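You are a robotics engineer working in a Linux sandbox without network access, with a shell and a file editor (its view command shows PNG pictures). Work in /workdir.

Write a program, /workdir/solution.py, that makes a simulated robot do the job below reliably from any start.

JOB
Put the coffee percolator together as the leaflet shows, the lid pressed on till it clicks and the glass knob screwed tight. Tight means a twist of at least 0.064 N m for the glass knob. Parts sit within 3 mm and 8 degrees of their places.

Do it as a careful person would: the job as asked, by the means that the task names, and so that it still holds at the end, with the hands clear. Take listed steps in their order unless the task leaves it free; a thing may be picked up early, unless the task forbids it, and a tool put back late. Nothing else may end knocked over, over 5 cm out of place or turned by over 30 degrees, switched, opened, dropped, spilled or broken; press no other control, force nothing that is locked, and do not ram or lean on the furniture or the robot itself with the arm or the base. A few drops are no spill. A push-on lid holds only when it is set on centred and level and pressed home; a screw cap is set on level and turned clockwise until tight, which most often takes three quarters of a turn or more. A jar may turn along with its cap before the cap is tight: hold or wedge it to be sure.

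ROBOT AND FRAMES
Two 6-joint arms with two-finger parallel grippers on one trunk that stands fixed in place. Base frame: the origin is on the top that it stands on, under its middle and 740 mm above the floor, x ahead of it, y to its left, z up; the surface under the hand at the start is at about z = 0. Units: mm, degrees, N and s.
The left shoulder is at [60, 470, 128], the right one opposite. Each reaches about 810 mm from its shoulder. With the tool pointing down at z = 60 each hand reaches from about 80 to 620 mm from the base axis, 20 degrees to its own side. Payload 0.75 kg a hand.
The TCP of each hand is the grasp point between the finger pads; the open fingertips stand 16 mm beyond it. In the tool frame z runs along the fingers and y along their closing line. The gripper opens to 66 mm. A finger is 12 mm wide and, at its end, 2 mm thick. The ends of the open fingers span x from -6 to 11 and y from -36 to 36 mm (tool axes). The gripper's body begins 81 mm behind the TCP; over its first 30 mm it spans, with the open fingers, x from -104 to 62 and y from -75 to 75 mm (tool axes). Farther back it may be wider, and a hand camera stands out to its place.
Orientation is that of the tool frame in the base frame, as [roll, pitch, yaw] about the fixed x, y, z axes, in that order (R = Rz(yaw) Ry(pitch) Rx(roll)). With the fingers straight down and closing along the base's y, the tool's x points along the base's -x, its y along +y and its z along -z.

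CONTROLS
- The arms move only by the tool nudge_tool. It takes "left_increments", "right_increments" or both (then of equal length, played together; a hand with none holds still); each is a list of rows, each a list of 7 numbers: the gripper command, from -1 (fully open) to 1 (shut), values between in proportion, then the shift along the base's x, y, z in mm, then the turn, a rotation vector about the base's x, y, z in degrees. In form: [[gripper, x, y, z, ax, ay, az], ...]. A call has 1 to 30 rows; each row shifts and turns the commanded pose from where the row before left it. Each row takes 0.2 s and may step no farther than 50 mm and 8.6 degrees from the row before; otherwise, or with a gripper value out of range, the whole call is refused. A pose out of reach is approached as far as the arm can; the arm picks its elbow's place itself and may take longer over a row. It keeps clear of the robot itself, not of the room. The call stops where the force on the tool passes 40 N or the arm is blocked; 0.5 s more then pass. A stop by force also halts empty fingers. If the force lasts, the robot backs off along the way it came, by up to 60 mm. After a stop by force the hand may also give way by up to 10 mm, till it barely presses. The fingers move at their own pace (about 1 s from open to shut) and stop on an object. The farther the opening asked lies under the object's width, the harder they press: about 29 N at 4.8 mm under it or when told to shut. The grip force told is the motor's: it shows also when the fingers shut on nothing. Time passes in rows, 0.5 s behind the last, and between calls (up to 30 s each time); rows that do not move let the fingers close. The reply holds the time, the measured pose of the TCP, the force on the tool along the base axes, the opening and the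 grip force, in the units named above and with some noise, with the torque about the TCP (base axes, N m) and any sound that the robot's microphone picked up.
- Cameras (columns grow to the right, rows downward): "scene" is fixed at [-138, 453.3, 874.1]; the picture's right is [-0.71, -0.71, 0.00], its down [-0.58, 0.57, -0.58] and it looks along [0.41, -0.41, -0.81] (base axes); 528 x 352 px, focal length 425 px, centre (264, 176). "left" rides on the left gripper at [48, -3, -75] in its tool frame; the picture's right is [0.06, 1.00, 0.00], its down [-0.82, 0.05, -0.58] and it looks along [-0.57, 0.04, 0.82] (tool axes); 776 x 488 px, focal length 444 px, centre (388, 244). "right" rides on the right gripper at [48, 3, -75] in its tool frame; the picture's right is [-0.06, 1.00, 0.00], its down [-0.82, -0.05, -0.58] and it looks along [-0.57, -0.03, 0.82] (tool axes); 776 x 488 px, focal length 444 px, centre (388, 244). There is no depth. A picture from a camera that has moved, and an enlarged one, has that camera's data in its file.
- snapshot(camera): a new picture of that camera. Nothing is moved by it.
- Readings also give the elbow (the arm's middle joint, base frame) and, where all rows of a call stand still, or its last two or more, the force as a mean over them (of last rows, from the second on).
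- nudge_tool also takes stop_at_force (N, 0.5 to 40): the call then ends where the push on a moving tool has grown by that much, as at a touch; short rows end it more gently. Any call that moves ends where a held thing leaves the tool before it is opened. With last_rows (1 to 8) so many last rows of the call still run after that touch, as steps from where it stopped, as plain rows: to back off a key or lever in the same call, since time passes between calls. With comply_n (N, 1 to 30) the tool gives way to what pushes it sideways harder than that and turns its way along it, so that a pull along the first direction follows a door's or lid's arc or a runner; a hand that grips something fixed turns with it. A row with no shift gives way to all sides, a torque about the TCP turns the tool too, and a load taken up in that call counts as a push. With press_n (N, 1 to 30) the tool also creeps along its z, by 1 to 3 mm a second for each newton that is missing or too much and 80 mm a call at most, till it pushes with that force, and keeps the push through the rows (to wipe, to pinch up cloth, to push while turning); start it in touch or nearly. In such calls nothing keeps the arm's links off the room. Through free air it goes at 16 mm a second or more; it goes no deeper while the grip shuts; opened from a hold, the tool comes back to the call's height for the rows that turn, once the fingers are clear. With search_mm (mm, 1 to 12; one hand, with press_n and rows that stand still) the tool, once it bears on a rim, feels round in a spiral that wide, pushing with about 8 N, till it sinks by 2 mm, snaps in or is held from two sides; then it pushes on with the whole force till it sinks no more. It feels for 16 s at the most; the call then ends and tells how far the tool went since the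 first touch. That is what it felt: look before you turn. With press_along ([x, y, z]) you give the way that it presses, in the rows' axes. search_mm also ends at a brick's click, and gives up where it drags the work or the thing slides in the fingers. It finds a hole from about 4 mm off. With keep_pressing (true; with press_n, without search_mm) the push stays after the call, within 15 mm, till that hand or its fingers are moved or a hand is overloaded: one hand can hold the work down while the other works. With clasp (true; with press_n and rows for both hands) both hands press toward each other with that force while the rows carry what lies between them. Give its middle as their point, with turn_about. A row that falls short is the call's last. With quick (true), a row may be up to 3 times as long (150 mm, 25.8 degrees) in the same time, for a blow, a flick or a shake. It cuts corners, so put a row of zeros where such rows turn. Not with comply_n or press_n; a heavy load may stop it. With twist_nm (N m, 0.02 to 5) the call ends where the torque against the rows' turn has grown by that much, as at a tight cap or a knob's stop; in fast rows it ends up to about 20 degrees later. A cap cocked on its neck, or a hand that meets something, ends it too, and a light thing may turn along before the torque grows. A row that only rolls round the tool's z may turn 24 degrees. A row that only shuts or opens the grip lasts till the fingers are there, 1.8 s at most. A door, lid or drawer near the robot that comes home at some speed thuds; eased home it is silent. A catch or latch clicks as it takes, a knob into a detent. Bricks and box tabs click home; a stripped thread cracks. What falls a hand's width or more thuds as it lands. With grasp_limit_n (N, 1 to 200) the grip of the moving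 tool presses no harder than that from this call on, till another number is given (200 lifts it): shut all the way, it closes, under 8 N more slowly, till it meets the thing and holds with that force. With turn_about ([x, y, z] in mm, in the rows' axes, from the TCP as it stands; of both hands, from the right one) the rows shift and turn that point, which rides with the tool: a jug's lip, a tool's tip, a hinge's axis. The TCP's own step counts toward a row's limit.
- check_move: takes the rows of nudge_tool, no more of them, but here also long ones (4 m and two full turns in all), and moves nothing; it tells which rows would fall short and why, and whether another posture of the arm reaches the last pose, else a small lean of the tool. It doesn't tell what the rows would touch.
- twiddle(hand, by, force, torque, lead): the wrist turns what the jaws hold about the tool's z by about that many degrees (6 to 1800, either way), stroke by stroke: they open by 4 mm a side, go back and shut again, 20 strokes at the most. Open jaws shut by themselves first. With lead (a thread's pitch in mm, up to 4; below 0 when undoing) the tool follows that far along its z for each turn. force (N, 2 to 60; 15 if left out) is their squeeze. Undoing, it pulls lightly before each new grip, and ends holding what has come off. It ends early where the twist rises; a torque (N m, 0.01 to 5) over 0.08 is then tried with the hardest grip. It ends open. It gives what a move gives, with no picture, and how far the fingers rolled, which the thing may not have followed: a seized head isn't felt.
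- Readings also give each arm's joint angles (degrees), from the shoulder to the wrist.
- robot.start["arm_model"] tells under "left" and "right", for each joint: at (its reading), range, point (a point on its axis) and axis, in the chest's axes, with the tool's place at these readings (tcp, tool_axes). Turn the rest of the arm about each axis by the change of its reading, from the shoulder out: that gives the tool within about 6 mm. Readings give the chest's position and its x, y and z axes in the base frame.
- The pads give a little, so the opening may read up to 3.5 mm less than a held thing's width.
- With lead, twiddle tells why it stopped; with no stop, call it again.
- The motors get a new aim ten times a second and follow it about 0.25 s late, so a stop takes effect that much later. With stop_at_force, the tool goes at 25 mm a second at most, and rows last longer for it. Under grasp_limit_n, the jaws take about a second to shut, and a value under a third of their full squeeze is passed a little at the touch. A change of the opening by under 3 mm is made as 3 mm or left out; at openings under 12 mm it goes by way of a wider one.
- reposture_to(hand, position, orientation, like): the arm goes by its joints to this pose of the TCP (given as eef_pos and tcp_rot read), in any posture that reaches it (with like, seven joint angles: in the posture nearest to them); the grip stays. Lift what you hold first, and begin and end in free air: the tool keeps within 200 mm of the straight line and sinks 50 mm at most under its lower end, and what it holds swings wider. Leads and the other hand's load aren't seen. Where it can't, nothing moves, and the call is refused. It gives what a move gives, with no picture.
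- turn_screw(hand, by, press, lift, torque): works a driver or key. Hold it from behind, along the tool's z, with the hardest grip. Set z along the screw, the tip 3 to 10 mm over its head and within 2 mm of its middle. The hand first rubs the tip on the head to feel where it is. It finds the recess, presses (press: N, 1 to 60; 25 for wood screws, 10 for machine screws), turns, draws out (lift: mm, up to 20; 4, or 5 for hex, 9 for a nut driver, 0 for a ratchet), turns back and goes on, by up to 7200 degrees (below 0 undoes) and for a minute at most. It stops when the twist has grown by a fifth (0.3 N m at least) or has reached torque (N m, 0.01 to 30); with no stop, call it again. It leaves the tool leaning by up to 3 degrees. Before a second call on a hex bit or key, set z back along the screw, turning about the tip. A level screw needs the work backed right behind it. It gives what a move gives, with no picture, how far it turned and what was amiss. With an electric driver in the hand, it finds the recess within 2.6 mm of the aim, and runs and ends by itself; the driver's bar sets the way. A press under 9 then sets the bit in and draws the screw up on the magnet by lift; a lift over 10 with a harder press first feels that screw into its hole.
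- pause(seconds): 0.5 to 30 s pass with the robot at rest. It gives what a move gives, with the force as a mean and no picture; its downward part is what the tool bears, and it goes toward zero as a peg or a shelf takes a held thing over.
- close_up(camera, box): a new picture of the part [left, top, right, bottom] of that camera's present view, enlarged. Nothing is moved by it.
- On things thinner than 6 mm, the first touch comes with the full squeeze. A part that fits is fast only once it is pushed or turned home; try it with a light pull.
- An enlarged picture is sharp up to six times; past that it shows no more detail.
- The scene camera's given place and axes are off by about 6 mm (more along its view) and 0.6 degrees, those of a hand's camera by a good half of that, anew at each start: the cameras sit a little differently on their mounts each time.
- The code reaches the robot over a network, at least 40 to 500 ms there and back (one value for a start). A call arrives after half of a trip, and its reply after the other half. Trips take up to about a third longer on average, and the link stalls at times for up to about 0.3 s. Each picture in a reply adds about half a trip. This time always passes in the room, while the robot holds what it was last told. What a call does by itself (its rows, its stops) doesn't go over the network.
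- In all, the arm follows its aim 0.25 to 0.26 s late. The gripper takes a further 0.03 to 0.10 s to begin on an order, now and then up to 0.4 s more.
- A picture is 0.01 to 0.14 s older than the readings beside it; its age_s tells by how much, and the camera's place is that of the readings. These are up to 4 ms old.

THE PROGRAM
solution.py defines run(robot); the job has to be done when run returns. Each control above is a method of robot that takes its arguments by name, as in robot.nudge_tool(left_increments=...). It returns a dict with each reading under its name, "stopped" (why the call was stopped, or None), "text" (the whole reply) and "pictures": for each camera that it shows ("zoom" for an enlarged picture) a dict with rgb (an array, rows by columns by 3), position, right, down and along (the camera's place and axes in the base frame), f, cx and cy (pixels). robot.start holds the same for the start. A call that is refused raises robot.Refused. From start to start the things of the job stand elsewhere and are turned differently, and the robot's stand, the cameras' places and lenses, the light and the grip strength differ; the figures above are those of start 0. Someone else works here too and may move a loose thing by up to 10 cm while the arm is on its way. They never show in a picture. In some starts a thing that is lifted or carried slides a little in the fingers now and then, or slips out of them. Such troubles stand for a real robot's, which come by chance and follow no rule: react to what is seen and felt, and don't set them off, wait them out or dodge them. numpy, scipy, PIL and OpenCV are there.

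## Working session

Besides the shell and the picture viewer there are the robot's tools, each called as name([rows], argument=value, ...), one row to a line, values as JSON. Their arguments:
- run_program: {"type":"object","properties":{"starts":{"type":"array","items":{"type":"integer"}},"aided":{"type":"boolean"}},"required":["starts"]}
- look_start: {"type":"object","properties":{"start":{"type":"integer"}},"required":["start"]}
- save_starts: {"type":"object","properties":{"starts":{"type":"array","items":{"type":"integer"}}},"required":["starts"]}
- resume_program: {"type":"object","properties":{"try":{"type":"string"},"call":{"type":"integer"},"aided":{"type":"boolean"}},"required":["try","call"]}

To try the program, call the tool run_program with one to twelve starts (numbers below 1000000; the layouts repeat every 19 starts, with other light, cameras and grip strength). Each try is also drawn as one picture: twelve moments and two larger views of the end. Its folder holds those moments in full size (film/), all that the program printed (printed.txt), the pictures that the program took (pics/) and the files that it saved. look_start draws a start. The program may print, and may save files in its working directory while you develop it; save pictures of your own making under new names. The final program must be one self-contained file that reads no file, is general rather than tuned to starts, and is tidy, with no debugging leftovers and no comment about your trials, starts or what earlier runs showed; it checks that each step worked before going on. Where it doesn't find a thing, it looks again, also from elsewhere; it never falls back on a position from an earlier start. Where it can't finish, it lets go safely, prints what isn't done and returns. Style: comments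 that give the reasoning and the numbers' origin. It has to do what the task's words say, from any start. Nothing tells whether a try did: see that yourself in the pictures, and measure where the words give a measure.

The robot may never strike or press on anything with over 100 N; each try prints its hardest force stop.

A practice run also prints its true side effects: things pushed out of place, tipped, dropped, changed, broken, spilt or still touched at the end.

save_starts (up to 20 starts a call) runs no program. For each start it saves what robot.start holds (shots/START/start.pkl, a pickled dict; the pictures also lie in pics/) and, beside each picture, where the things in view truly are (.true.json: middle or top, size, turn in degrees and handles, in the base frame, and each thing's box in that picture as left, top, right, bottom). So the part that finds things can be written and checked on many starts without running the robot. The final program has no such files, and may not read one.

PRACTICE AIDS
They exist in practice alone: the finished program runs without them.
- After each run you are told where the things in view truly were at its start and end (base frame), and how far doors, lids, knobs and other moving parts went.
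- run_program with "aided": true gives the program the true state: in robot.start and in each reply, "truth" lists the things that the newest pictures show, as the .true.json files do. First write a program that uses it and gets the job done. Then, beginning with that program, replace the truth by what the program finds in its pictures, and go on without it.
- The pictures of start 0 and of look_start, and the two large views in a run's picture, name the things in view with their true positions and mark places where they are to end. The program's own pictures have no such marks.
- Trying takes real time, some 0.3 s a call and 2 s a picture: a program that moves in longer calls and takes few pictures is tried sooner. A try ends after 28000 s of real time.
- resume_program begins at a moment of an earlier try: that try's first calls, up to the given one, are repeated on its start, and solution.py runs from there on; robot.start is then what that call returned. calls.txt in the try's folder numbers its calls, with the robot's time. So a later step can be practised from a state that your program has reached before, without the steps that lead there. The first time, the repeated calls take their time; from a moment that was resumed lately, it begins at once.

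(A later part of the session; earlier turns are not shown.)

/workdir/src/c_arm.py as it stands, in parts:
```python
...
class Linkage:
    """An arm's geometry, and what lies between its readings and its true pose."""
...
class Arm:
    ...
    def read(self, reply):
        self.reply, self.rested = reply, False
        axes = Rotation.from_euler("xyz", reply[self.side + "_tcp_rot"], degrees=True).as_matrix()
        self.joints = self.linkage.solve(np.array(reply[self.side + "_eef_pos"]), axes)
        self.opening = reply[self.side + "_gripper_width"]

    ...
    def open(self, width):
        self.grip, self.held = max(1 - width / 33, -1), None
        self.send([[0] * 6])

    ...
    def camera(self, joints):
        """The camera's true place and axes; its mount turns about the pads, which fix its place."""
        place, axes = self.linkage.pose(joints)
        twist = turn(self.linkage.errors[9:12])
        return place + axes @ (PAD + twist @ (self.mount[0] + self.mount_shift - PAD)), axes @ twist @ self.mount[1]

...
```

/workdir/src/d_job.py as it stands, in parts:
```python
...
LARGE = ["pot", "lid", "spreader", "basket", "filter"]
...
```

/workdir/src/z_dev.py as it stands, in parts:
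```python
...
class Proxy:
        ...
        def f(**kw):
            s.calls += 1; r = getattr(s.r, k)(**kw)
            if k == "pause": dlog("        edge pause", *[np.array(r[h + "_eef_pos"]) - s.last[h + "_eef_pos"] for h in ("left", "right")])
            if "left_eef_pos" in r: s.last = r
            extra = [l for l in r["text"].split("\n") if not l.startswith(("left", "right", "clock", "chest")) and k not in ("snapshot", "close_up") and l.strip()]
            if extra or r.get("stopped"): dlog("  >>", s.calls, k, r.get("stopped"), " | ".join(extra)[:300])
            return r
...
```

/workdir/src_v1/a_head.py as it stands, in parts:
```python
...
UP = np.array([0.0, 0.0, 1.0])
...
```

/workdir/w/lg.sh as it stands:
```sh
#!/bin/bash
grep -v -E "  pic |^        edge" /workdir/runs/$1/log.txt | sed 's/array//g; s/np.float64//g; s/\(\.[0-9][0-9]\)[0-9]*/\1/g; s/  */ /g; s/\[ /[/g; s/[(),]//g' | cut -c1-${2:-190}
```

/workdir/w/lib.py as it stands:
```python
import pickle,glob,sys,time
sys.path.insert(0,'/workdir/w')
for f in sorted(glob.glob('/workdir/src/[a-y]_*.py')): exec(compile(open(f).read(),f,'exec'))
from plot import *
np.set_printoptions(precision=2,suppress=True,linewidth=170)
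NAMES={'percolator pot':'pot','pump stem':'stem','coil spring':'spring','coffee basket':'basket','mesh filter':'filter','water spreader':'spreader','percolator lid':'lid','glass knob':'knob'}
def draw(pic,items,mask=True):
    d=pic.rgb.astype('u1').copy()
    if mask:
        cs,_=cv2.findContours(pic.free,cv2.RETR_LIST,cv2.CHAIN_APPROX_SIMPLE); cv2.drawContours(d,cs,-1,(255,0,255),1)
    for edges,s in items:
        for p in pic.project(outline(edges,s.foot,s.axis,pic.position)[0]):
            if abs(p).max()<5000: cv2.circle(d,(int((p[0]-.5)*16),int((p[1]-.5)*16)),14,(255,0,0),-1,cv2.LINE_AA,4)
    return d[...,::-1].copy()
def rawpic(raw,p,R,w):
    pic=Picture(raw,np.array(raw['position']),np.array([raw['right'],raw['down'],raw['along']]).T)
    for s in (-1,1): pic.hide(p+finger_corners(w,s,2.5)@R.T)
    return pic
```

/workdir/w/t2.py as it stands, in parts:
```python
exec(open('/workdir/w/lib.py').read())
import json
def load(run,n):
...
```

View /workdir/w/a.png

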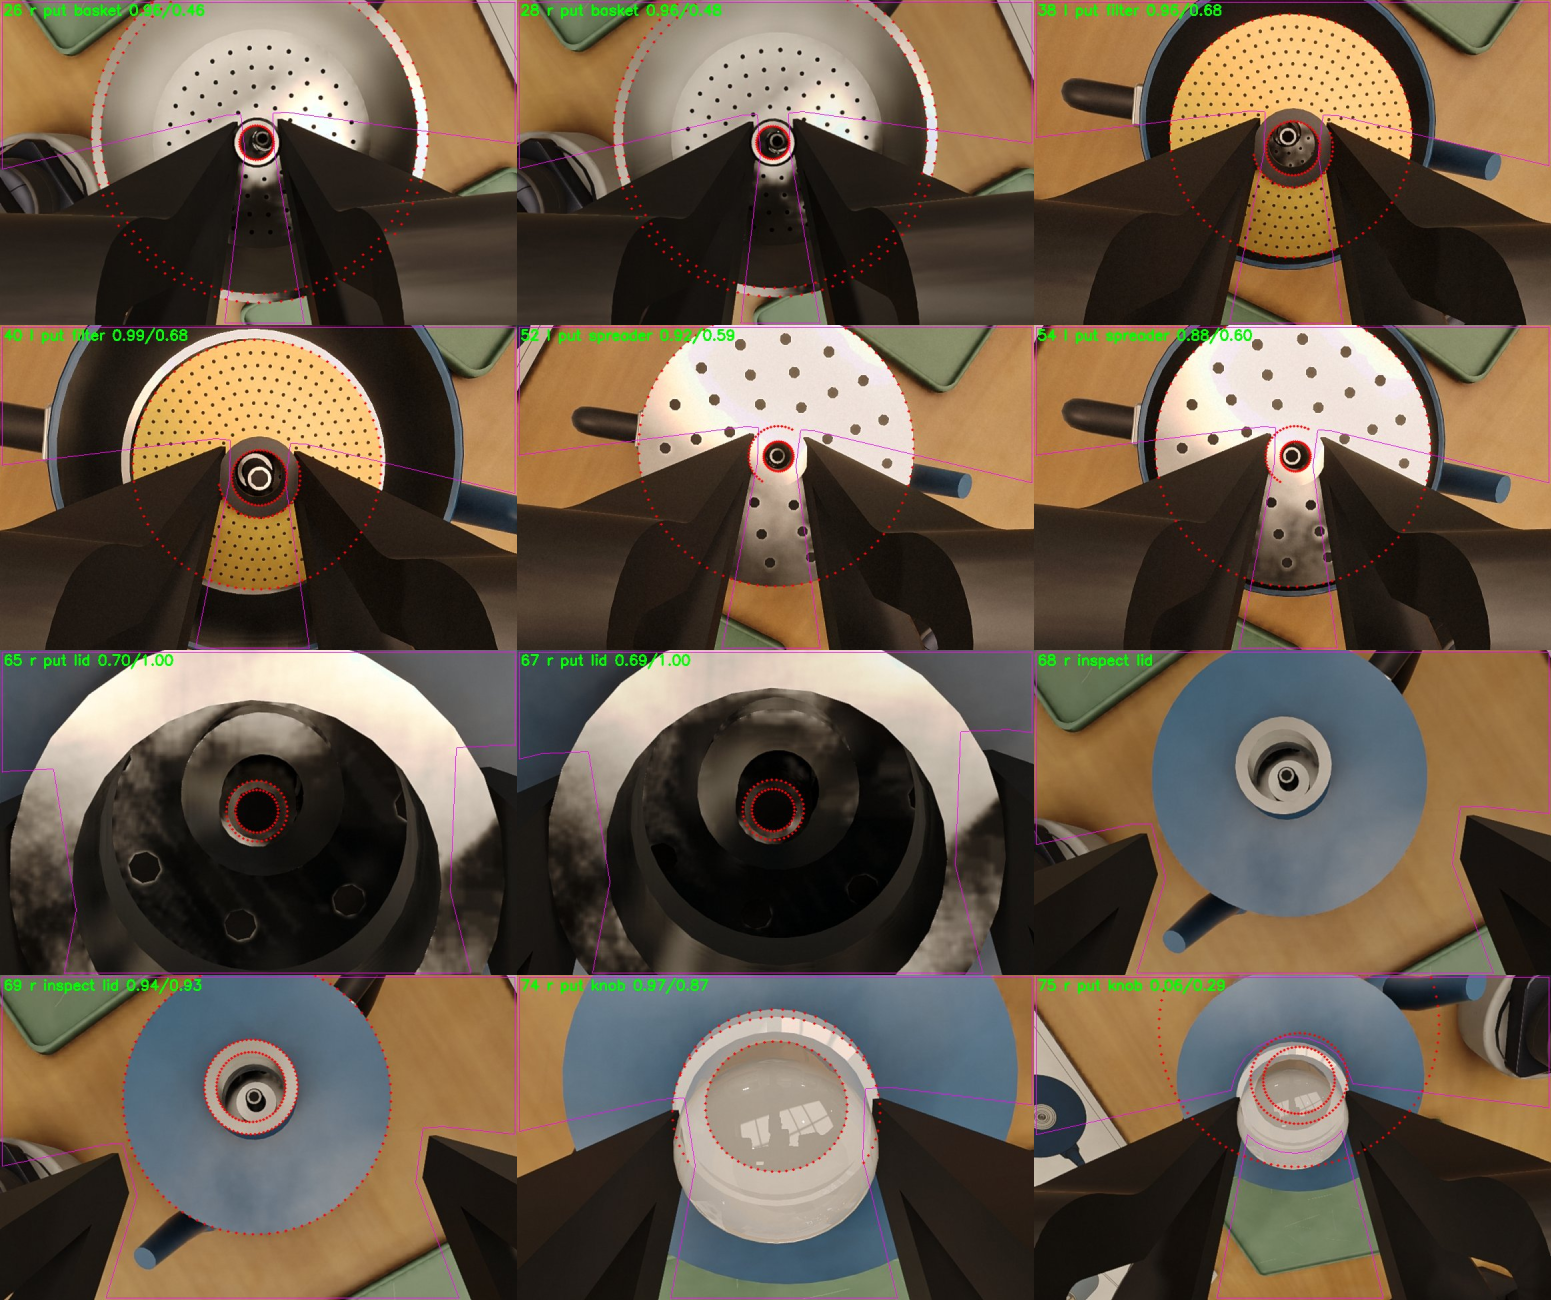

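View /workdir/runs/015_start5/film.png

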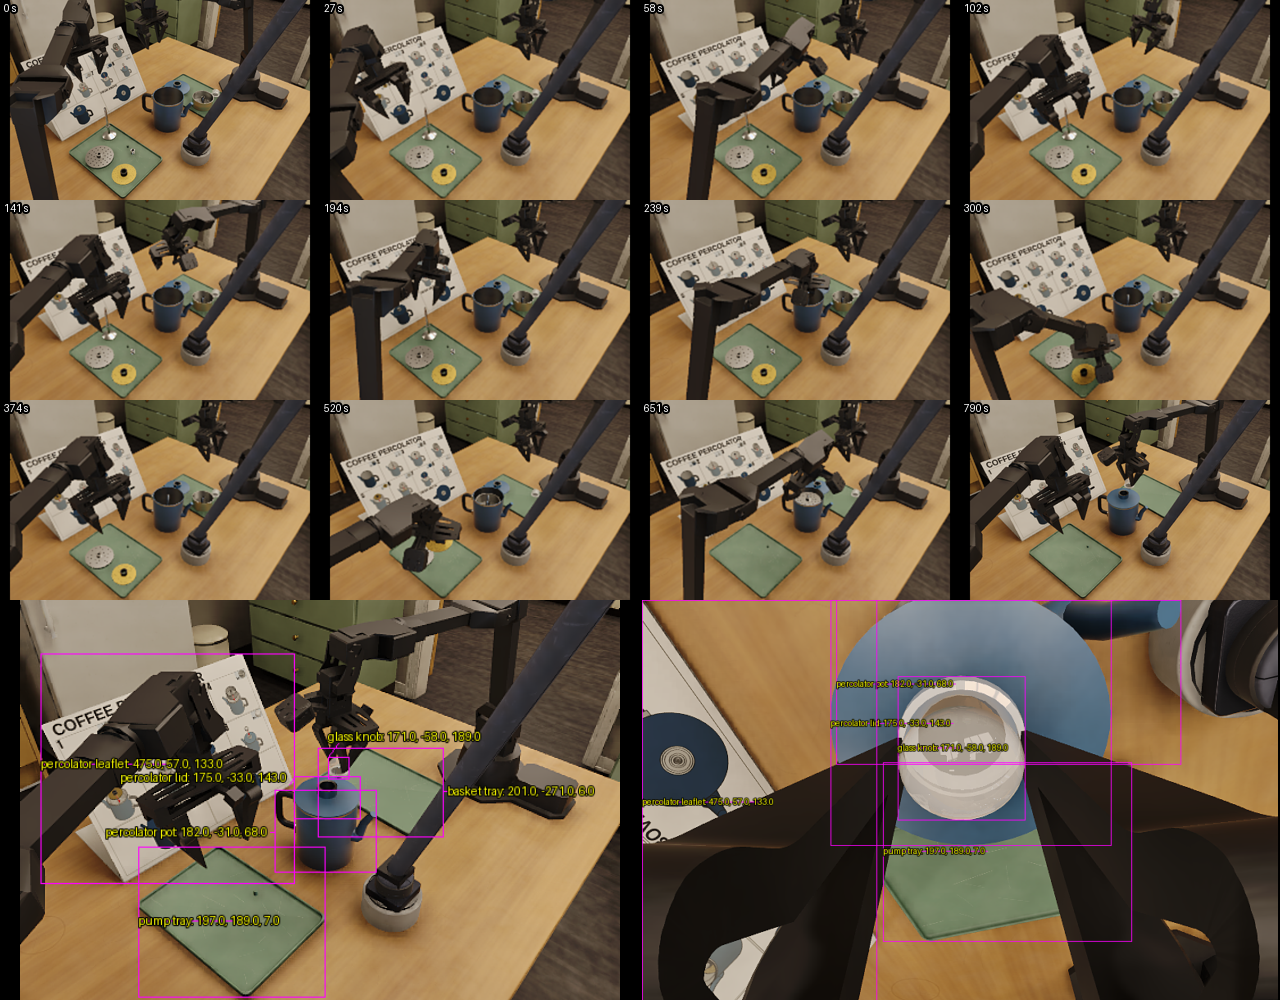

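```bash
cd /workdir; ls shots/3 shots/3/pics 2>/dev/null | head -20; f=$(ls shots/3/*scene*.true.json shots/3/pics/*scene*.true.json 2>/dev/null | head -1); python3 -c "
import json,sys
j=json.load(open('$f'))
for t in (j if isinstance(j,list) else j.get('things',j.values())): print(t)
" | cut -c1-260; for s in 3 4 5 6; do w/lg.sh 015_start$s | grep -E "stem line|^cal|stem seated"; done
```

```text
shots/3:
pics
start.pkl

shots/3/pics:
000_left.json
000_left.png
000_left.true.json
000_right.json
000_right.png
000_right.true.json
000_scene.json
000_scene.png
000_scene.true.json
{'name': 'percolator pot', 'centre': [189.0, 12.0, 68.0], 'size': [201.0, 112.0, 135.0], 'yaw': 23.0, 'tilt': 0, 'foot_top_z': [0.0, 135.0], 'box': [284, 140, 334, 211]}
{'name': 'pump stem', 'centre': [278.0, 207.0, 73.0], 'size': [50.0, 50.0, 135.0], 'yaw': -90.0, 'tilt': 0, 'foot_top_z': [5.0, 140.0], 'box': [285, 96, 302, 139]}
{'name': 'coil spring', 'centre': [132.0, 195.0, 13.0], 'size': [15.0, 15.0, 16.0], 'yaw': 25.0, 'tilt': 0, 'foot_top_z': [5.0, 21.0], 'box': [250, 149, 255, 157]}
{'name': 'coffee basket', 'centre': [98.0, -175.0, 26.0], 'size': [88.0, 88.0, 42.0], 'yaw': -94.0, 'tilt': 0, 'foot_top_z': [5.0, 47.0], 'box': [302, 236, 344, 281]}
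{'name': 'mesh filter', 'centre': [115.0, 267.0, 13.0], 'size': [77.0, 77.0, 16.0], 'yaw': 171.0, 'tilt': 0, 'foot_top_z': [5.0, 21.0], 'box': [221, 131, 248, 151]}
{'name': 'water spreader', 'centre': [228.0, 295.0, 15.0], 'size': [94.0, 94.0, 19.0], 'yaw': -90.0, 'tilt': 0, 'foot_top_z': [5.0, 24.0], 'box': [248, 109, 279, 133]}
{'name': 'percolator lid', 'centre': [228.0, -180.0, 21.0], 'size': [116.0, 116.0, 32.0], 'yaw': -80.0, 'tilt': 0, 'foot_top_z': [5.0, 37.0], 'box': [343, 216, 393, 259]}
{'name': 'glass knob', 'centre': [154.0, -333.0, 16.0], 'size': [36.0, 36.0, 32.0], 'yaw': 143.0, 'tilt': 0, 'foot_top_z': [0.0, 32.0], 'box': [380, 298, 397, 315]}
{'name': 'percolator leaflet', 'centre': [465.0, 143.0, 133.0], 'size': [420.0, 193.0, 265.0], 'yaw': -87.0, 'tilt': 0, 'foot_top_z': [0.0, 265.0], 'box': [290, 6, 458, 181]}
{'name': 'pump tray', 'centre': [193.0, 257.0, 7.0], 'size': [190.0, 270.0, 14.0], 'yaw': -90.0, 'tilt': 0, 'foot_top_z': [0.0, 14.0], 'box': [205, 100, 315, 172]}
{'name': 'basket tray', 'centre': [169.0, -212.0, 6.0], 'size': [190.0, 270.0, 11.0], 'yaw': -94.0, 'tilt': 0, 'foot_top_z': [0.0, 11.0], 'box': [286, 209, 409, 323]}
cal left 9 9 fssfsfspp [0.5 0.5 1.7 1.5 0.8 1.1 1.6 0.5 0.4] [-0.03 0.39 -3.37 -0.01 -0.34 0.27 -0.56 -0.19 -0.44 0.02 0.55 -0. 0.07] [2.41 1.77 0.79]
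cal left 12 12 fssfsfsppppp [0.6 0.8 1.7 2.1 0.4 1.1 1.8 0.3 0.4 1.3 0.5 1.9] [-0.17 0.19 -3.39 0.1 -0.13 0.37 -0.07 -0.18 -0.41 -0.04 0.62 0. 0.29] [2.41 1.77 0.79]
cal right 8 8 lbllblbp [1. 1.8 0.9 0.7 1.3 0.7 0.7 0.6] [0.4 0. -3.93 -3.07 0.12 0.52 -0.33 0.07 -0.19 0.13 0.08 0. -0.2 ] [-3.52 2.04 2.1 ]
cal right 11 11 lbllblbpppp [1. 1.7 0.8 1.2 1.3 0.8 0.8 0.7 0.8 0.7 1.7] [0.25 -0.14 -3.89 -3.01 -0.09 0.58 0.03 0.08 -0.17 0.2 0.14 -0. -0.15] [-3.52 2.04 2.1 ]
 stem line [187.97 2.43 1.5 ] [-1.78 1.63 -1.24]
 stem line [187.88 2.3 1.45] [-1.14 0.59 -1.15]
 stem line [187.29 2.12 -1.21] [0.84 0.61 0.97]
 stem seated [-0.63 -1.48 -4.4 ] 0.27 0.82
cal left 8 8 fsfsffsp [1.3 0.7 0.6 1.1 1.3 4. 0.8 1.1] [0.57 0.08 -1.64 -1.02 1.04 -0.06 -0.75 -0.12 0.17 0.43 -0.04 0.02 0.02] [-5.97 -1.62 3.14]
cal left 11 11 fsfsffspppp [1.3 0.8 0.8 1.2 1.8 3.9 0.9 1.1 0.7 0.8 1. ] [0.52 -0.31 -1.59 -0.92 1.13 0.14 -0.24 0.02 0.26 0.42 0.03 0.02 0.15] [-5.97 -1.62 3.14]
cal right 10 10 lblbblbplp [0.9 0.7 0.8 1.3 1.8 0.6 0.8 1.9 0.4 1.3] [0.08 -0.17 2.35 0.32 -1.67 0.35 -0.2 -0.12 -0.08 -0.03 0.25 -0.04 0.08] [0.89 1.45 3.42]
cal right 13 13 lblbblbplpppp [0.9 0.8 0.8 1.3 2. 0.4 0.8 1.9 0.4 0.8 1.3 0.7 1.8] [0.06 -0.31 2.36 0.25 -1.72 0.38 0.09 -0.12 -0.33 -0.01 0.24 -0.04 0.33] [0.89 1.45 3.42]
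 stem line [292.64 -20.2 1.24] [-1.69 1.55 -2.75]
 stem line [292.31 -20.95 -1.33] [0.56 1.07 2.46]
 stem seated [1.11 -1.03 -4.93] 0.07 0.81
cal left 8 8 fssfsfsp [0.6 0.6 1. 0.2 0.9 0.8 1.2 0.3] [0.18 -0.19 0.15 1.78 -1.25 0.23 -0.09 -0.4 -0.01 0.1 0.2 -0.03 0.31] [-0.37 -0.6 4.88]
cal left 11 11 fssfsfspppp [0.5 0.7 1.1 0.3 0.8 0.8 1.2 0.4 0.5 0.7 1.3] [0.22 -0.31 0.15 1.83 -1.23 0.21 0.05 -0.43 -0.05 0.1 0.21 -0.03 0.3 ] [-0.37 -0.6 4.88]
cal right 9 9 bllsllbpp [1.3 0.8 0.6 1.8 0.3 0.4 0.6 1.4 0.8] [-0.01 -0.25 -1.01 -0.06 -2.05 0.43 -0.08 -0.16 -0.01 0.19 0.01 -0.04 -0.09] [1.48 -0.47 1.19]
cal right 12 12 bllsllbppppp [1.5 0.6 0.5 1.7 0.6 0.5 0.7 1.5 1.2 0.9 0.2 2.3] [-0.05 -0.28 -1.03 -0.04 -2.05 0.39 0.12 -0.24 -0.42 0.19 -0.01 -0.04 -0.11] [1.48 -0.47 1.19]
 stem line [170.97 -58.12 1.22] [-1.15 2.26 -0.73]
 stem line [170.84 -57.88 -1.64] [0.63 -0.68 1.6 ]
 stem seated [0.81 -0.13 -4.45] 0.53 0.85
cal left 10 10 fsfsfsfspp [0.6 0.3 0.2 0.7 0.3 0.5 0.3 1. 0.6 0.6] [-0. -0.09 -0.44 -1.19 -1.51 0.26 -0.26 -0.33 -0.13 0.1 0.18 -0.03 -0.11] [-1.74 -3.78 6.59]
cal left 13 13 fsfsfsfsppppp [0.7 0.4 0.2 0.7 0.6 0.3 0.3 1. 0.7 0.6 0.7 0.5 1.6] [0.08 -0.29 -0.45 -1.2 -1.56 0.24 0.01 -0.29 -0.3 0.13 0.18 -0.03 0.11] [-1.74 -3.78 6.59]
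cal right 9 9 lbbllbbpp [0.9 1.2 1.9 0.8 0.1 1. 0.4 0.6 0.6] [0.16 -0.47 0.57 -1.98 0.69 0.28 -0.31 -0.18 0.08 0.18 0.3 0.02 -0.29] [0.57 1.43 -2.24]
cal right 12 12 lbbllbbppppp [0.9 1.3 1.9 0.8 0.1 1.2 0.5 0.6 0.7 0.9 0.6 1.8] [0.33 -0.74 0.61 -1.97 0.73 0.17 0. -0.08 -0.2 0.17 0.28 0.02 -0.18] [0.57 1.43 -2.24]
 stem line [266.89 7.69 1. ] [0.16 0.79 0.49]
 stem line [267.19 7.95 -1.65] [-1. -0.4 3.91]
 stem seated [-0.7  0.46 -4.44] 0.35 0.86
```

```bash
cd /workdir; cat >> w/lib.py <<'E'
def unplain(x, robot=None):
    if isinstance(x, tuple) and len(x) == 3 and isinstance(x[0], str) and x[0] == "__nt": return globals()[x[1]](*[unplain(v, robot) for v in x[2]])
    if isinstance(x, tuple) and len(x) == 3 and isinstance(x[0], str) and x[0] == "__ob":
        o = object.__new__(globals()[x[1]]); o.__dict__.update({k: unplain(v, robot) for k, v in x[2].items()}); o.robot = robot; return o
    if isinstance(x, (list, tuple)): return type(x)(unplain(v, robot) for v in x)
    if isinstance(x, dict): return {k: unplain(v, robot) for k, v in x.items()} if "rgb" not in x else dict(x, rgb=np.zeros(x["rgb"], "u1"))
    return x
def state(run,i=0): return unplain(pickle.load(open(sorted(glob.glob('/workdir/runs/%s/s0*.pkl'%run))[i],'rb')))
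E
cat > w/t3.py <<'E'
exec(open('/workdir/w/lib.py').read())
arms=[a for r in ('015_start3','015_start4','015_start5','015_start6') for a in state(r).arms]
names=LARGE
def res(x):
    out=[]
    for k,arm in enumerate(arms):
        e=x[5+13*k:18+13*k]; arm.linkage.errors=e; rows=[]
        for fix in arm.seen:
            place,axes=arm.camera(fix.joints)
            rows.append([*(place+axes@fix.point*(1+x[names.index(fix.name)]/100)-fix.height*UP),*np.degrees(axes@fix.axis)[:2]/0.6])
        rows=np.array(rows); nm=np.array([f.name for f in arm.seen]); w=np.array([f.weight for f in arm.seen])
        for n in set(nm): rows[nm==n,:2]-=np.average(rows[nm==n,:2],0,w[nm==n])
        rows=rows*w[:,None]; rows[np.abs(rows).max(1)>30]=0
        out+=[rows.ravel(),e/Linkage.DOUBT]
    return np.concatenate(out)
x0=np.r_[np.zeros(5),np.concatenate([a.linkage.errors for a in arms])]
print((2*(np.sqrt(1+res(x0)**2)-1)).sum()/2)
r=least_squares(res,x0,loss='soft_l1',max_nfev=12); print(r.cost,dict(zip(names,r.x[:5].round(2))),np.sqrt(np.diag(np.linalg.inv(r.jac.T@r.jac))[:5]))
print(r.x[5:].reshape(-1,13))
E
python3 w/t3.py
```

```text
56.53095324712606
36.761756737068986 {'pot': np.float64(1.31), 'lid': np.float64(0.18), 'spreader': np.float64(-0.11), 'basket': np.float64(-0.31), 'filter': np.float64(-0.38)} [0.31 0.25 0.28 0.3  0.29]
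[[-0.32  0.64 -3.33 -0.01 -0.12 -0.07 -0.17 -0.08 -0.21 -0.05  0.61  0.   -0.12]
 [ 0.17  0.   -3.95 -2.94 -0.09  0.31 -0.04  0.07 -0.09  0.2   0.16 -0.   -0.31]
 [ 0.3   0.19 -1.59 -1.13  1.25 -0.14 -0.3   0.05  0.35  0.34  0.01  0.02 -0.11]
 [-0.03  0.07  2.26  0.13 -1.68  0.01  0.   -0.01 -0.17 -0.04  0.22 -0.04  0.08]
 [ 0.03  0.14  0.2   1.74 -1.27 -0.11 -0.05 -0.43 -0.09  0.1   0.16 -0.03 -0.1 ]
 [-0.05 -0.   -1.05 -0.03 -2.05 -0.01 -0.15 -0.23 -0.22  0.22 -0.01 -0.04 -0.37]
 [-0.03  0.12 -0.38 -1.31 -1.56 -0.17 -0.03 -0.26 -0.22  0.12  0.15 -0.04 -0.29]
 [ 0.19 -0.42  0.47 -2.08  0.82 -0.15 -0.02  0.03 -0.15  0.12  0.27  0.03 -0.49]]
```

```bash
cd /workdir; ls; wc -l src/*; cat src/a_head.py src/b_vision.py
```

```text
pics
runs
shots
solution.py
src
src_v1
start0
w
   54 src/a_head.py
  250 src/b_vision.py
  346 src/c_arm.py
  407 src/d_job.py
  109 src/z_dev.py
 1166 total
from collections import namedtuple

import cv2
import numpy as np
from scipy.ndimage import gaussian_filter1d, maximum_filter
from scipy.optimize import least_squares
from scipy.spatial.transform import Rotation

UP = np.array([0.0, 0.0, 1.0])
LEVEL = np.array([1.0, 1.0, 0.0])


class Trouble(Exception):
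    """A step has not worked."""


def unit(v):
    return np.asarray(v, float) / np.linalg.norm(v)


def turn(vector):
    """Rotation matrix of a rotation vector in degrees."""
    return cv2.Rodrigues(np.radians(np.asarray(vector, float)))[0]


def turn_of(matrix):
    """Rotation vector in degrees of a rotation matrix."""
    return np.degrees(Rotation.from_matrix(matrix).as_rotvec())


def swing(a, b):
    """Shortest rotation vector in degrees that takes the unit vector a to b."""
    normal = np.cross(a, b)
    size = np.linalg.norm(normal)
    return normal / max(size, 1e-9) * np.degrees(np.arctan2(size, a @ b))


def angle(a, b):
    return np.linalg.norm(swing(a, b))


def flat(v):
    """Length of a vector's level part."""
    return np.hypot(v[0], v[1])


def bearing(v):
    return np.degrees(np.arctan2(v[1], v[0]))


def wrap(degrees):
    return (degrees + 180) % 360 - 180


# ---------------------------------------------------------------------------
# The parts.  All are turned shapes, so each is a list of circles and cylinder
# outlines about its axis: radii and heights over its foot in mm, measured in
# enlarged pictures.  "shade" weighs the change of red, green and blue going
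# outward across the edge where its sign is known; "arc" is the stretch that
# shows, in degrees to either side of the direction of the camera.
# ---------------------------------------------------------------------------

Edge = namedtuple("Edge", "r z shade arc top", defaults=(None, (0, 180), None))
BLUE, YELLOW, LIGHT = np.array([[-1, 0, 1], [0.9, 0.2, -0.5], [0.58, 0.58, 0.58]])
NEAR, FAR = (0, 85), (95, 180)

SHAPES = {
    "pot": [Edge(55, 135, -BLUE), Edge(52.85, 135, BLUE)],
    "stem": [Edge(25, 3, arc=(0, 150)), Edge(8.8, 50, arc=(0, 140)), Edge(4, 60, top=128),
             Edge(1.9, 134, LIGHT)],
    "tip": [Edge(3, 0, -LIGHT), Edge(2.1, 0, LIGHT)],
    "spring": [Edge(6.9, 14.3, -LIGHT), Edge(5, 14.3, LIGHT)],
    "basket": [Edge(44, 42), Edge(41.4, 42), Edge(4.5, 41, LIGHT)],
    "filter": [Edge(38.5, 2, -YELLOW), Edge(11, 16, arc=(80, 180)), Edge(7.45, 16, LIGHT)],
    "spreader": [Edge(47, 7), Edge(4.5, 19, LIGHT), Edge(9, 19, arc=(0, 90))],
    "lid": [Edge(58, 10, -BLUE), Edge(18, 31.6), Edge(13.3, 31.6, LIGHT)],
    "knob": [Edge(18, 10, arc=(0, 120)), Edge(18, 6, arc=(0, 70)), Edge(12.7, 6, LIGHT),
             Edge(16, 12, top=23)],
}

Sighting = namedtuple("Sighting", "foot axis match seen")


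class Picture:
    """A picture with its camera's place, and a mask of what the fingers leave free."""

    def __init__(self, raw, position, axes):
        self.rgb = raw["rgb"].astype(np.float32)
        self.position, self.axes = position, axes
        self.f, self.centre = raw["f"], np.array([raw["cx"], raw["cy"]])
        self.free = np.zeros(self.rgb.shape[:2], np.uint8)
        self.free[3:-3, 3:-3] = 1

    def project(self, points):
        local = (points - self.position) @ self.axes
        return self.centre + self.f * local[..., :2] / np.maximum(local[..., 2:], 1.0)

    def scale(self, point):
        """Pixels to the millimetre at that point."""
        return self.f / max((point - self.position) @ self.axes[:, 2], 1.0)

    def hide(self, corners):
        hull = cv2.convexHull(self.project(corners).astype(np.int32))
        cv2.fillConvexPoly(self.free, hull, 0)

    def shows(self, pixels):
        return sample(self.free, pixels[None], cv2.INTER_NEAREST, cv2.BORDER_CONSTANT)[0] > 0


def sample(image, pixels, way=cv2.INTER_LINEAR, border=cv2.BORDER_REPLICATE):
    # A pixel's middle lies half a pixel past its index.
    return cv2.remap(image, (pixels - 0.5).astype(np.float32), None, way, borderMode=border)


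def across(axis, toward):
    """Two unit vectors square to the axis, the first as near to "toward" as may be."""
    second = unit(np.cross(axis, toward + 1e-6))
    return np.cross(second, axis), second


def outline(edges, foot, axis, eye):
    """Points along the edges as seen from the eye: place, tangent, outward way, edge number."""
    u, v = across(axis, eye - foot)
    found = []
    for number, edge in enumerate(edges):
        if edge.top is None:
            # Large circles get more points, since they tell more.
            count = int((12 + 5 * np.sqrt(edge.r)) * (edge.arc[1] - edge.arc[0]) / 180)
            half = np.radians(np.linspace(*edge.arc, 2 * count + 1)[1::2])
            height = np.full(count, float(edge.z))
        elif (eye - foot) @ u < 4 * edge.r:
            continue  # From nearly straight above, a cylinder shows no sides.
        else:
            count = int(3 * np.sqrt(edge.top - edge.z))
            half = np.full(count, np.arccos(edge.r / ((eye - foot) @ u)))
            height = np.linspace(edge.z, edge.top, count)
        around, height = np.r_[half, -half][:, None], np.r_[height, height][:, None]
        outward = np.cos(around) * u + np.sin(around) * v
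        tangent = np.cross(axis, outward) if edge.top is None else np.tile(axis, (2 * count, 1))
        found.append((foot + edge.r * outward + height * axis, tangent, outward,
                      np.full(2 * count, number)))
    return [np.concatenate(column) for column in zip(*found)]


def edges_across(picture, pixels, normals, shades, reach):
    """The three strongest edges within reach (px) along each normal: offsets and weights."""
    steps = np.arange(-reach - 4, reach + 4.1, 0.5)
    along = normals[:, ::-1] * [1, -1]
    colour = sum(sample(picture.rgb, (pixels + side * along)[:, None] + steps[:, None] * normals[:, None])
                 for side in (-1, 0, 1)) / 3
    slope = 2 * gaussian_filter1d(colour, 1.6, axis=1, order=1)[:, 6:-6]
    signed = shades.any(axis=1)[:, None]
    strength = np.where(signed, np.einsum("ijk,ik->ij", slope, shades), np.linalg.norm(slope, axis=2))
    before, here, after = strength[:, :-2], strength[:, 1:-1], strength[:, 2:]
    # Grain gives slopes of up to 2 grey levels a pixel; from 12 on an edge is beyond doubt.
    peaks = np.where((here > before) & (here >= after) & (here > 2.5), here, 0)
    offsets = steps[7:-7] + 0.25 * (before - after) / np.minimum(before - 2 * here + after, -1e-6)
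    best = np.argsort(-peaks, axis=1)[:, :3]
    peaks, offsets = np.take_along_axis(peaks, best, 1), np.take_along_axis(offsets, best, 1)
    return np.where(peaks > 0, offsets, 1e3), np.sqrt(np.minimum(peaks / 12, 1))


def agree(jacobian, offsets, weights, stiffness, rest, slack, guess):
    """The step that puts most points on an edge; the stiffness draws it toward "rest".

    Rims have two edges close together and much is hidden, so with "guess" random
    handfuls of edges are tried first and the one that suits most others is kept."""
    size = jacobian.shape[1]
    step = np.zeros(size)
    if guess:
        chance = weights.ravel() ** 2 + 1e-9
        picks = np.random.default_rng(0).choice(chance.size, (1500, size), p=chance / chance.sum())
        rows, wanted = jacobian[picks // 3], offsets.ravel()[picks][..., None]
        steps = np.linalg.solve(rows.transpose(0, 2, 1) @ rows + stiffness,
                                ((rows * wanted).sum(1) + stiffness @ rest)[..., None])[..., 0]
        steps[0] = 0
        miss = ((steps @ jacobian.T)[..., None] - offsets).astype(np.float32) / (1.5 * slack)
        fit = (weights.astype(np.float32) * np.maximum(0, 1 - miss * miss)).max(2).sum(1)
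        step = steps[np.argmax(fit - 2 * (((steps - rest) @ stiffness) * (steps - rest)).sum(1))]
    every = np.arange(len(offsets))
    for width in slack * np.array([3, 2.2, 1.8, 1.5, 1.5, 1.5]):
        nearest = np.abs(offsets - (jacobian @ step)[:, None]).argmin(1)
        miss = offsets[every, nearest] - jacobian @ step
        weight = weights[every, nearest] * np.maximum(0, 1 - (miss / width) ** 2) ** 2
        step = np.linalg.solve(jacobian.T @ (jacobian * weight[:, None]) + stiffness,
                               jacobian.T @ (weight * offsets[every, nearest]) + stiffness @ rest)
    return step, weights[every, nearest] * (np.abs(miss) < slack)


def pixel_frame(picture, points, tangents, outward):
    """Pixels, outward normals in the picture, and the pixels moved along them per mm of shift."""
    pixels = picture.project(points)
    moved = np.stack([(picture.project(points + 0.01 * e) - pixels) * 100 for e in np.eye(3)], 2)
    normals = np.einsum("ijk,ik->ij", moved, tangents)[:, ::-1] * [1, -1]
    normals /= np.linalg.norm(normals, axis=1)[:, None] + 1e-9
    normals *= np.where(np.einsum("ij,ijk,ik->i", normals, moved, outward) < 0, -1, 1)[:, None]
    return pixels, normals, np.einsum("ij,ijk->ik", normals, moved)


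def fit(picture, edges, foot, axis, reach=3.0, lean=5.0, rise=30.0):
    """Lay a shape on the picture's edges, from a guess that is right to "reach" mm.

    "lean" (degrees) and "rise" (mm) say how far its axis and height are in doubt."""
    first_foot, first_axis = foot, axis
    shades = np.array([np.zeros(3) if e.shade is None else e.shade for e in edges])
    scale = picture.scale(foot + edges[0].z * axis)
    # The circles are really polygons, up to 0.12 mm off round.
    slack = max(1.0, 0.12 * scale)
    for span, guess in ((max(reach * scale, 4), True), (max(reach * scale / 2, 4), True),
                        (3 * slack, False), (2 * slack, False)):
        points, tangents, outward, number = outline(edges, foot, axis, picture.position)
        pixels, normals, shift = pixel_frame(picture, points, tangents, outward)
        shown = picture.shows(pixels)
        if shown.sum() < 12:
            return Sighting(foot, axis, 0.0, 0.0)
        pivot = foot + edges[0].z * axis
        tilts = np.array(across(axis, np.array([0.3, 0.9, 0.1])))
        jacobian = np.c_[shift, np.radians(np.cross(points - pivot, shift) @ tilts.T)][shown]
        offsets, weights = edges_across(picture, pixels[shown], normals[shown], shades[number[shown]], span)
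        stiffness = np.diag((slack / np.array([30, 30, rise, lean, lean])) ** 2)
        rest = np.r_[first_foot + edges[0].z * first_axis - pivot, tilts @ swing(axis, first_axis)]
        step, hits = agree(jacobian, offsets, weights, stiffness, rest, slack, guess)
        axis = turn(step[3:] @ tilts) @ axis
        foot = pivot + step[:3] - edges[0].z * axis
    return Sighting(foot, axis, hits.mean(), shown.mean())


def candidates(picture, edges, foot, axis, half, heights, count):
    """Likely places of a shape within "half" mm of the foot, best first.

    The picture is drawn flat into the plane of each circle, where the circle is
    round, and every place is scored by how well the edges there run round it."""
    circles = [e for e in edges if e.top is None and e.r >= 0.3 * edges[0].r]
    scale = picture.scale(foot)
    grain = max(edges[0].r / 30, half / 200, 0.7 / scale)
    smooth = cv2.GaussianBlur(picture.rgb, (0, 0), max(0.5, 0.5 * grain * scale))
    u, v = across(axis, picture.position - foot)
    cells = int((half + edges[0].r) / grain) + 3
    x, y = np.meshgrid(*[np.arange(-cells, cells + 1) * grain] * 2)
    plane = foot + x[..., None] * u + y[..., None] * v
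    scores = np.zeros((len(heights),) + x.shape, np.float32)
    for edge in circles:
        size = int(edge.r / grain) + 3
        i, j = np.meshgrid(*[np.arange(-size, size + 1)] * 2)
        around = np.arctan2(j, i)
        band = np.exp(-0.5 * (np.hypot(i, j) - edge.r / grain) ** 2)
        band *= (np.degrees(np.abs(around)) >= edge.arc[0]) & (np.degrees(np.abs(around)) <= edge.arc[1])
        band *= np.sqrt(edge.r) / band.sum()
        for score, height in zip(scores, heights):
            pixels = picture.project(plane + (height + edge.z) * axis)
            drawn = sample(smooth, pixels)
            free = sample(picture.free, pixels, cv2.INTER_NEAREST, cv2.BORDER_CONSTANT)
            gx, gy = cv2.Sobel(drawn, -1, 1, 0) / 8, cv2.Sobel(drawn, -1, 0, 1) / 8
            xx, yy, xy = (np.einsum("ijk,ijk->ij", a, b) for a, b in ((gx, gx), (gy, gy), (gx, gy)))
            # Each edge counts alike once its slope is over 5 grey levels a cell.
            norm = free / (xx + yy + 25)
            score += cv2.filter2D((xx - yy) * norm, -1, band * np.cos(2 * around))
            score += cv2.filter2D(2 * xy * norm, -1, band * np.sin(2 * around))
    best = np.where(np.maximum(np.abs(x), np.abs(y)) <= half, scores.max(0), 0)
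    rows, columns = np.nonzero((best == maximum_filter(best, int(0.5 * edges[0].r / grain) | 1)) & (best > 0))
    order = np.argsort(-best[rows, columns])[:count]
    return [plane[i, j] + heights[scores[:, i, j].argmax()] * axis for i, j in zip(rows[order], columns[order])]


def search(picture, name, foot, half, heights, count=3, lean=0.5, axis=UP):
    """Sightings of a part within "half" mm of the foot, best first."""
    edges, heights = SHAPES[name], np.asarray(heights, float)
    # The spring's round wire gives no sharp size, so its height is taken as told.
    rise = 0.1 if name == "spring" else max(np.ptp(heights) / 2, 1.5)
    found = [fit(picture, edges, place, axis, min(4.0, 0.3 * edges[0].r), lean, rise)
             for place in candidates(picture, edges, foot, axis, half, heights, count)]
    return sorted((s for s in found if s.seen > 0.3), key=lambda s: -s.match * min(s.seen, 0.6))


# The outline of one finger as its own camera sees it, in the tool frame with y
# counted from the pad: both corners of its end, and a point along each side.
FINGER_END = np.array([[7.4, 0, 16.5], [-2.5, 0, 16.5]])
FINGER_LINES = [(FINGER_END[0], FINGER_END[1], [0, -1, 0]),
                (FINGER_END[1], [-15.7, 3.7, -20], [0, -1, 0]),
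                (FINGER_END[0] + [0, 1.9, 0], [12.6, 14.0, -10], [1, 0, 1])]
FINGER = np.array([[9, -1, 17.5], [-4, -1, 17.5], [9, 3, 17.5], [19, 26, -36], [-28, 5, -49],
                   [-30, 70, -49], [20, 70, -40]])
FINGER_MOUNT = np.array([[x, y, -45] for x in (-30, 29) for y in (5, 70)])


def on_fingers(points, opening):
    return [(points + [0, opening / 2, 0]) * [1, side, 1] for side in (-1, 1)]


def finger_shift(picture, opening):
    """How far the fingers lie from where a picture posed in the tool frame expects them."""
    share = np.linspace(0.12, 0.88, 12)[:, None]
    points, tangents, outward = (
        np.concatenate(on_fingers(np.concatenate(rows), gap)) for rows, gap in (
            ([a + share * (b - a) for a, b, _ in FINGER_LINES], opening),
            ([0 * share + unit(b - a) for a, b, _ in FINGER_LINES], 0),
            ([0 * share + way for _, _, way in FINGER_LINES], 0)))
    shift = np.zeros(3)
    for reach, slack in ((50, 3.0), (20, 2.0), (8, 1.5), (4, 1.2)):
        pixels, normals, jacobian = pixel_frame(picture, points + shift, tangents, outward)
        offsets, weights = edges_across(picture, pixels, normals, np.tile(LIGHT, (len(points), 1)), reach)
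        step, hits = agree(jacobian, offsets, weights, 0.02 * np.eye(3), -shift, slack, reach > 4)
        shift += step
    return shift, hits.mean()
```

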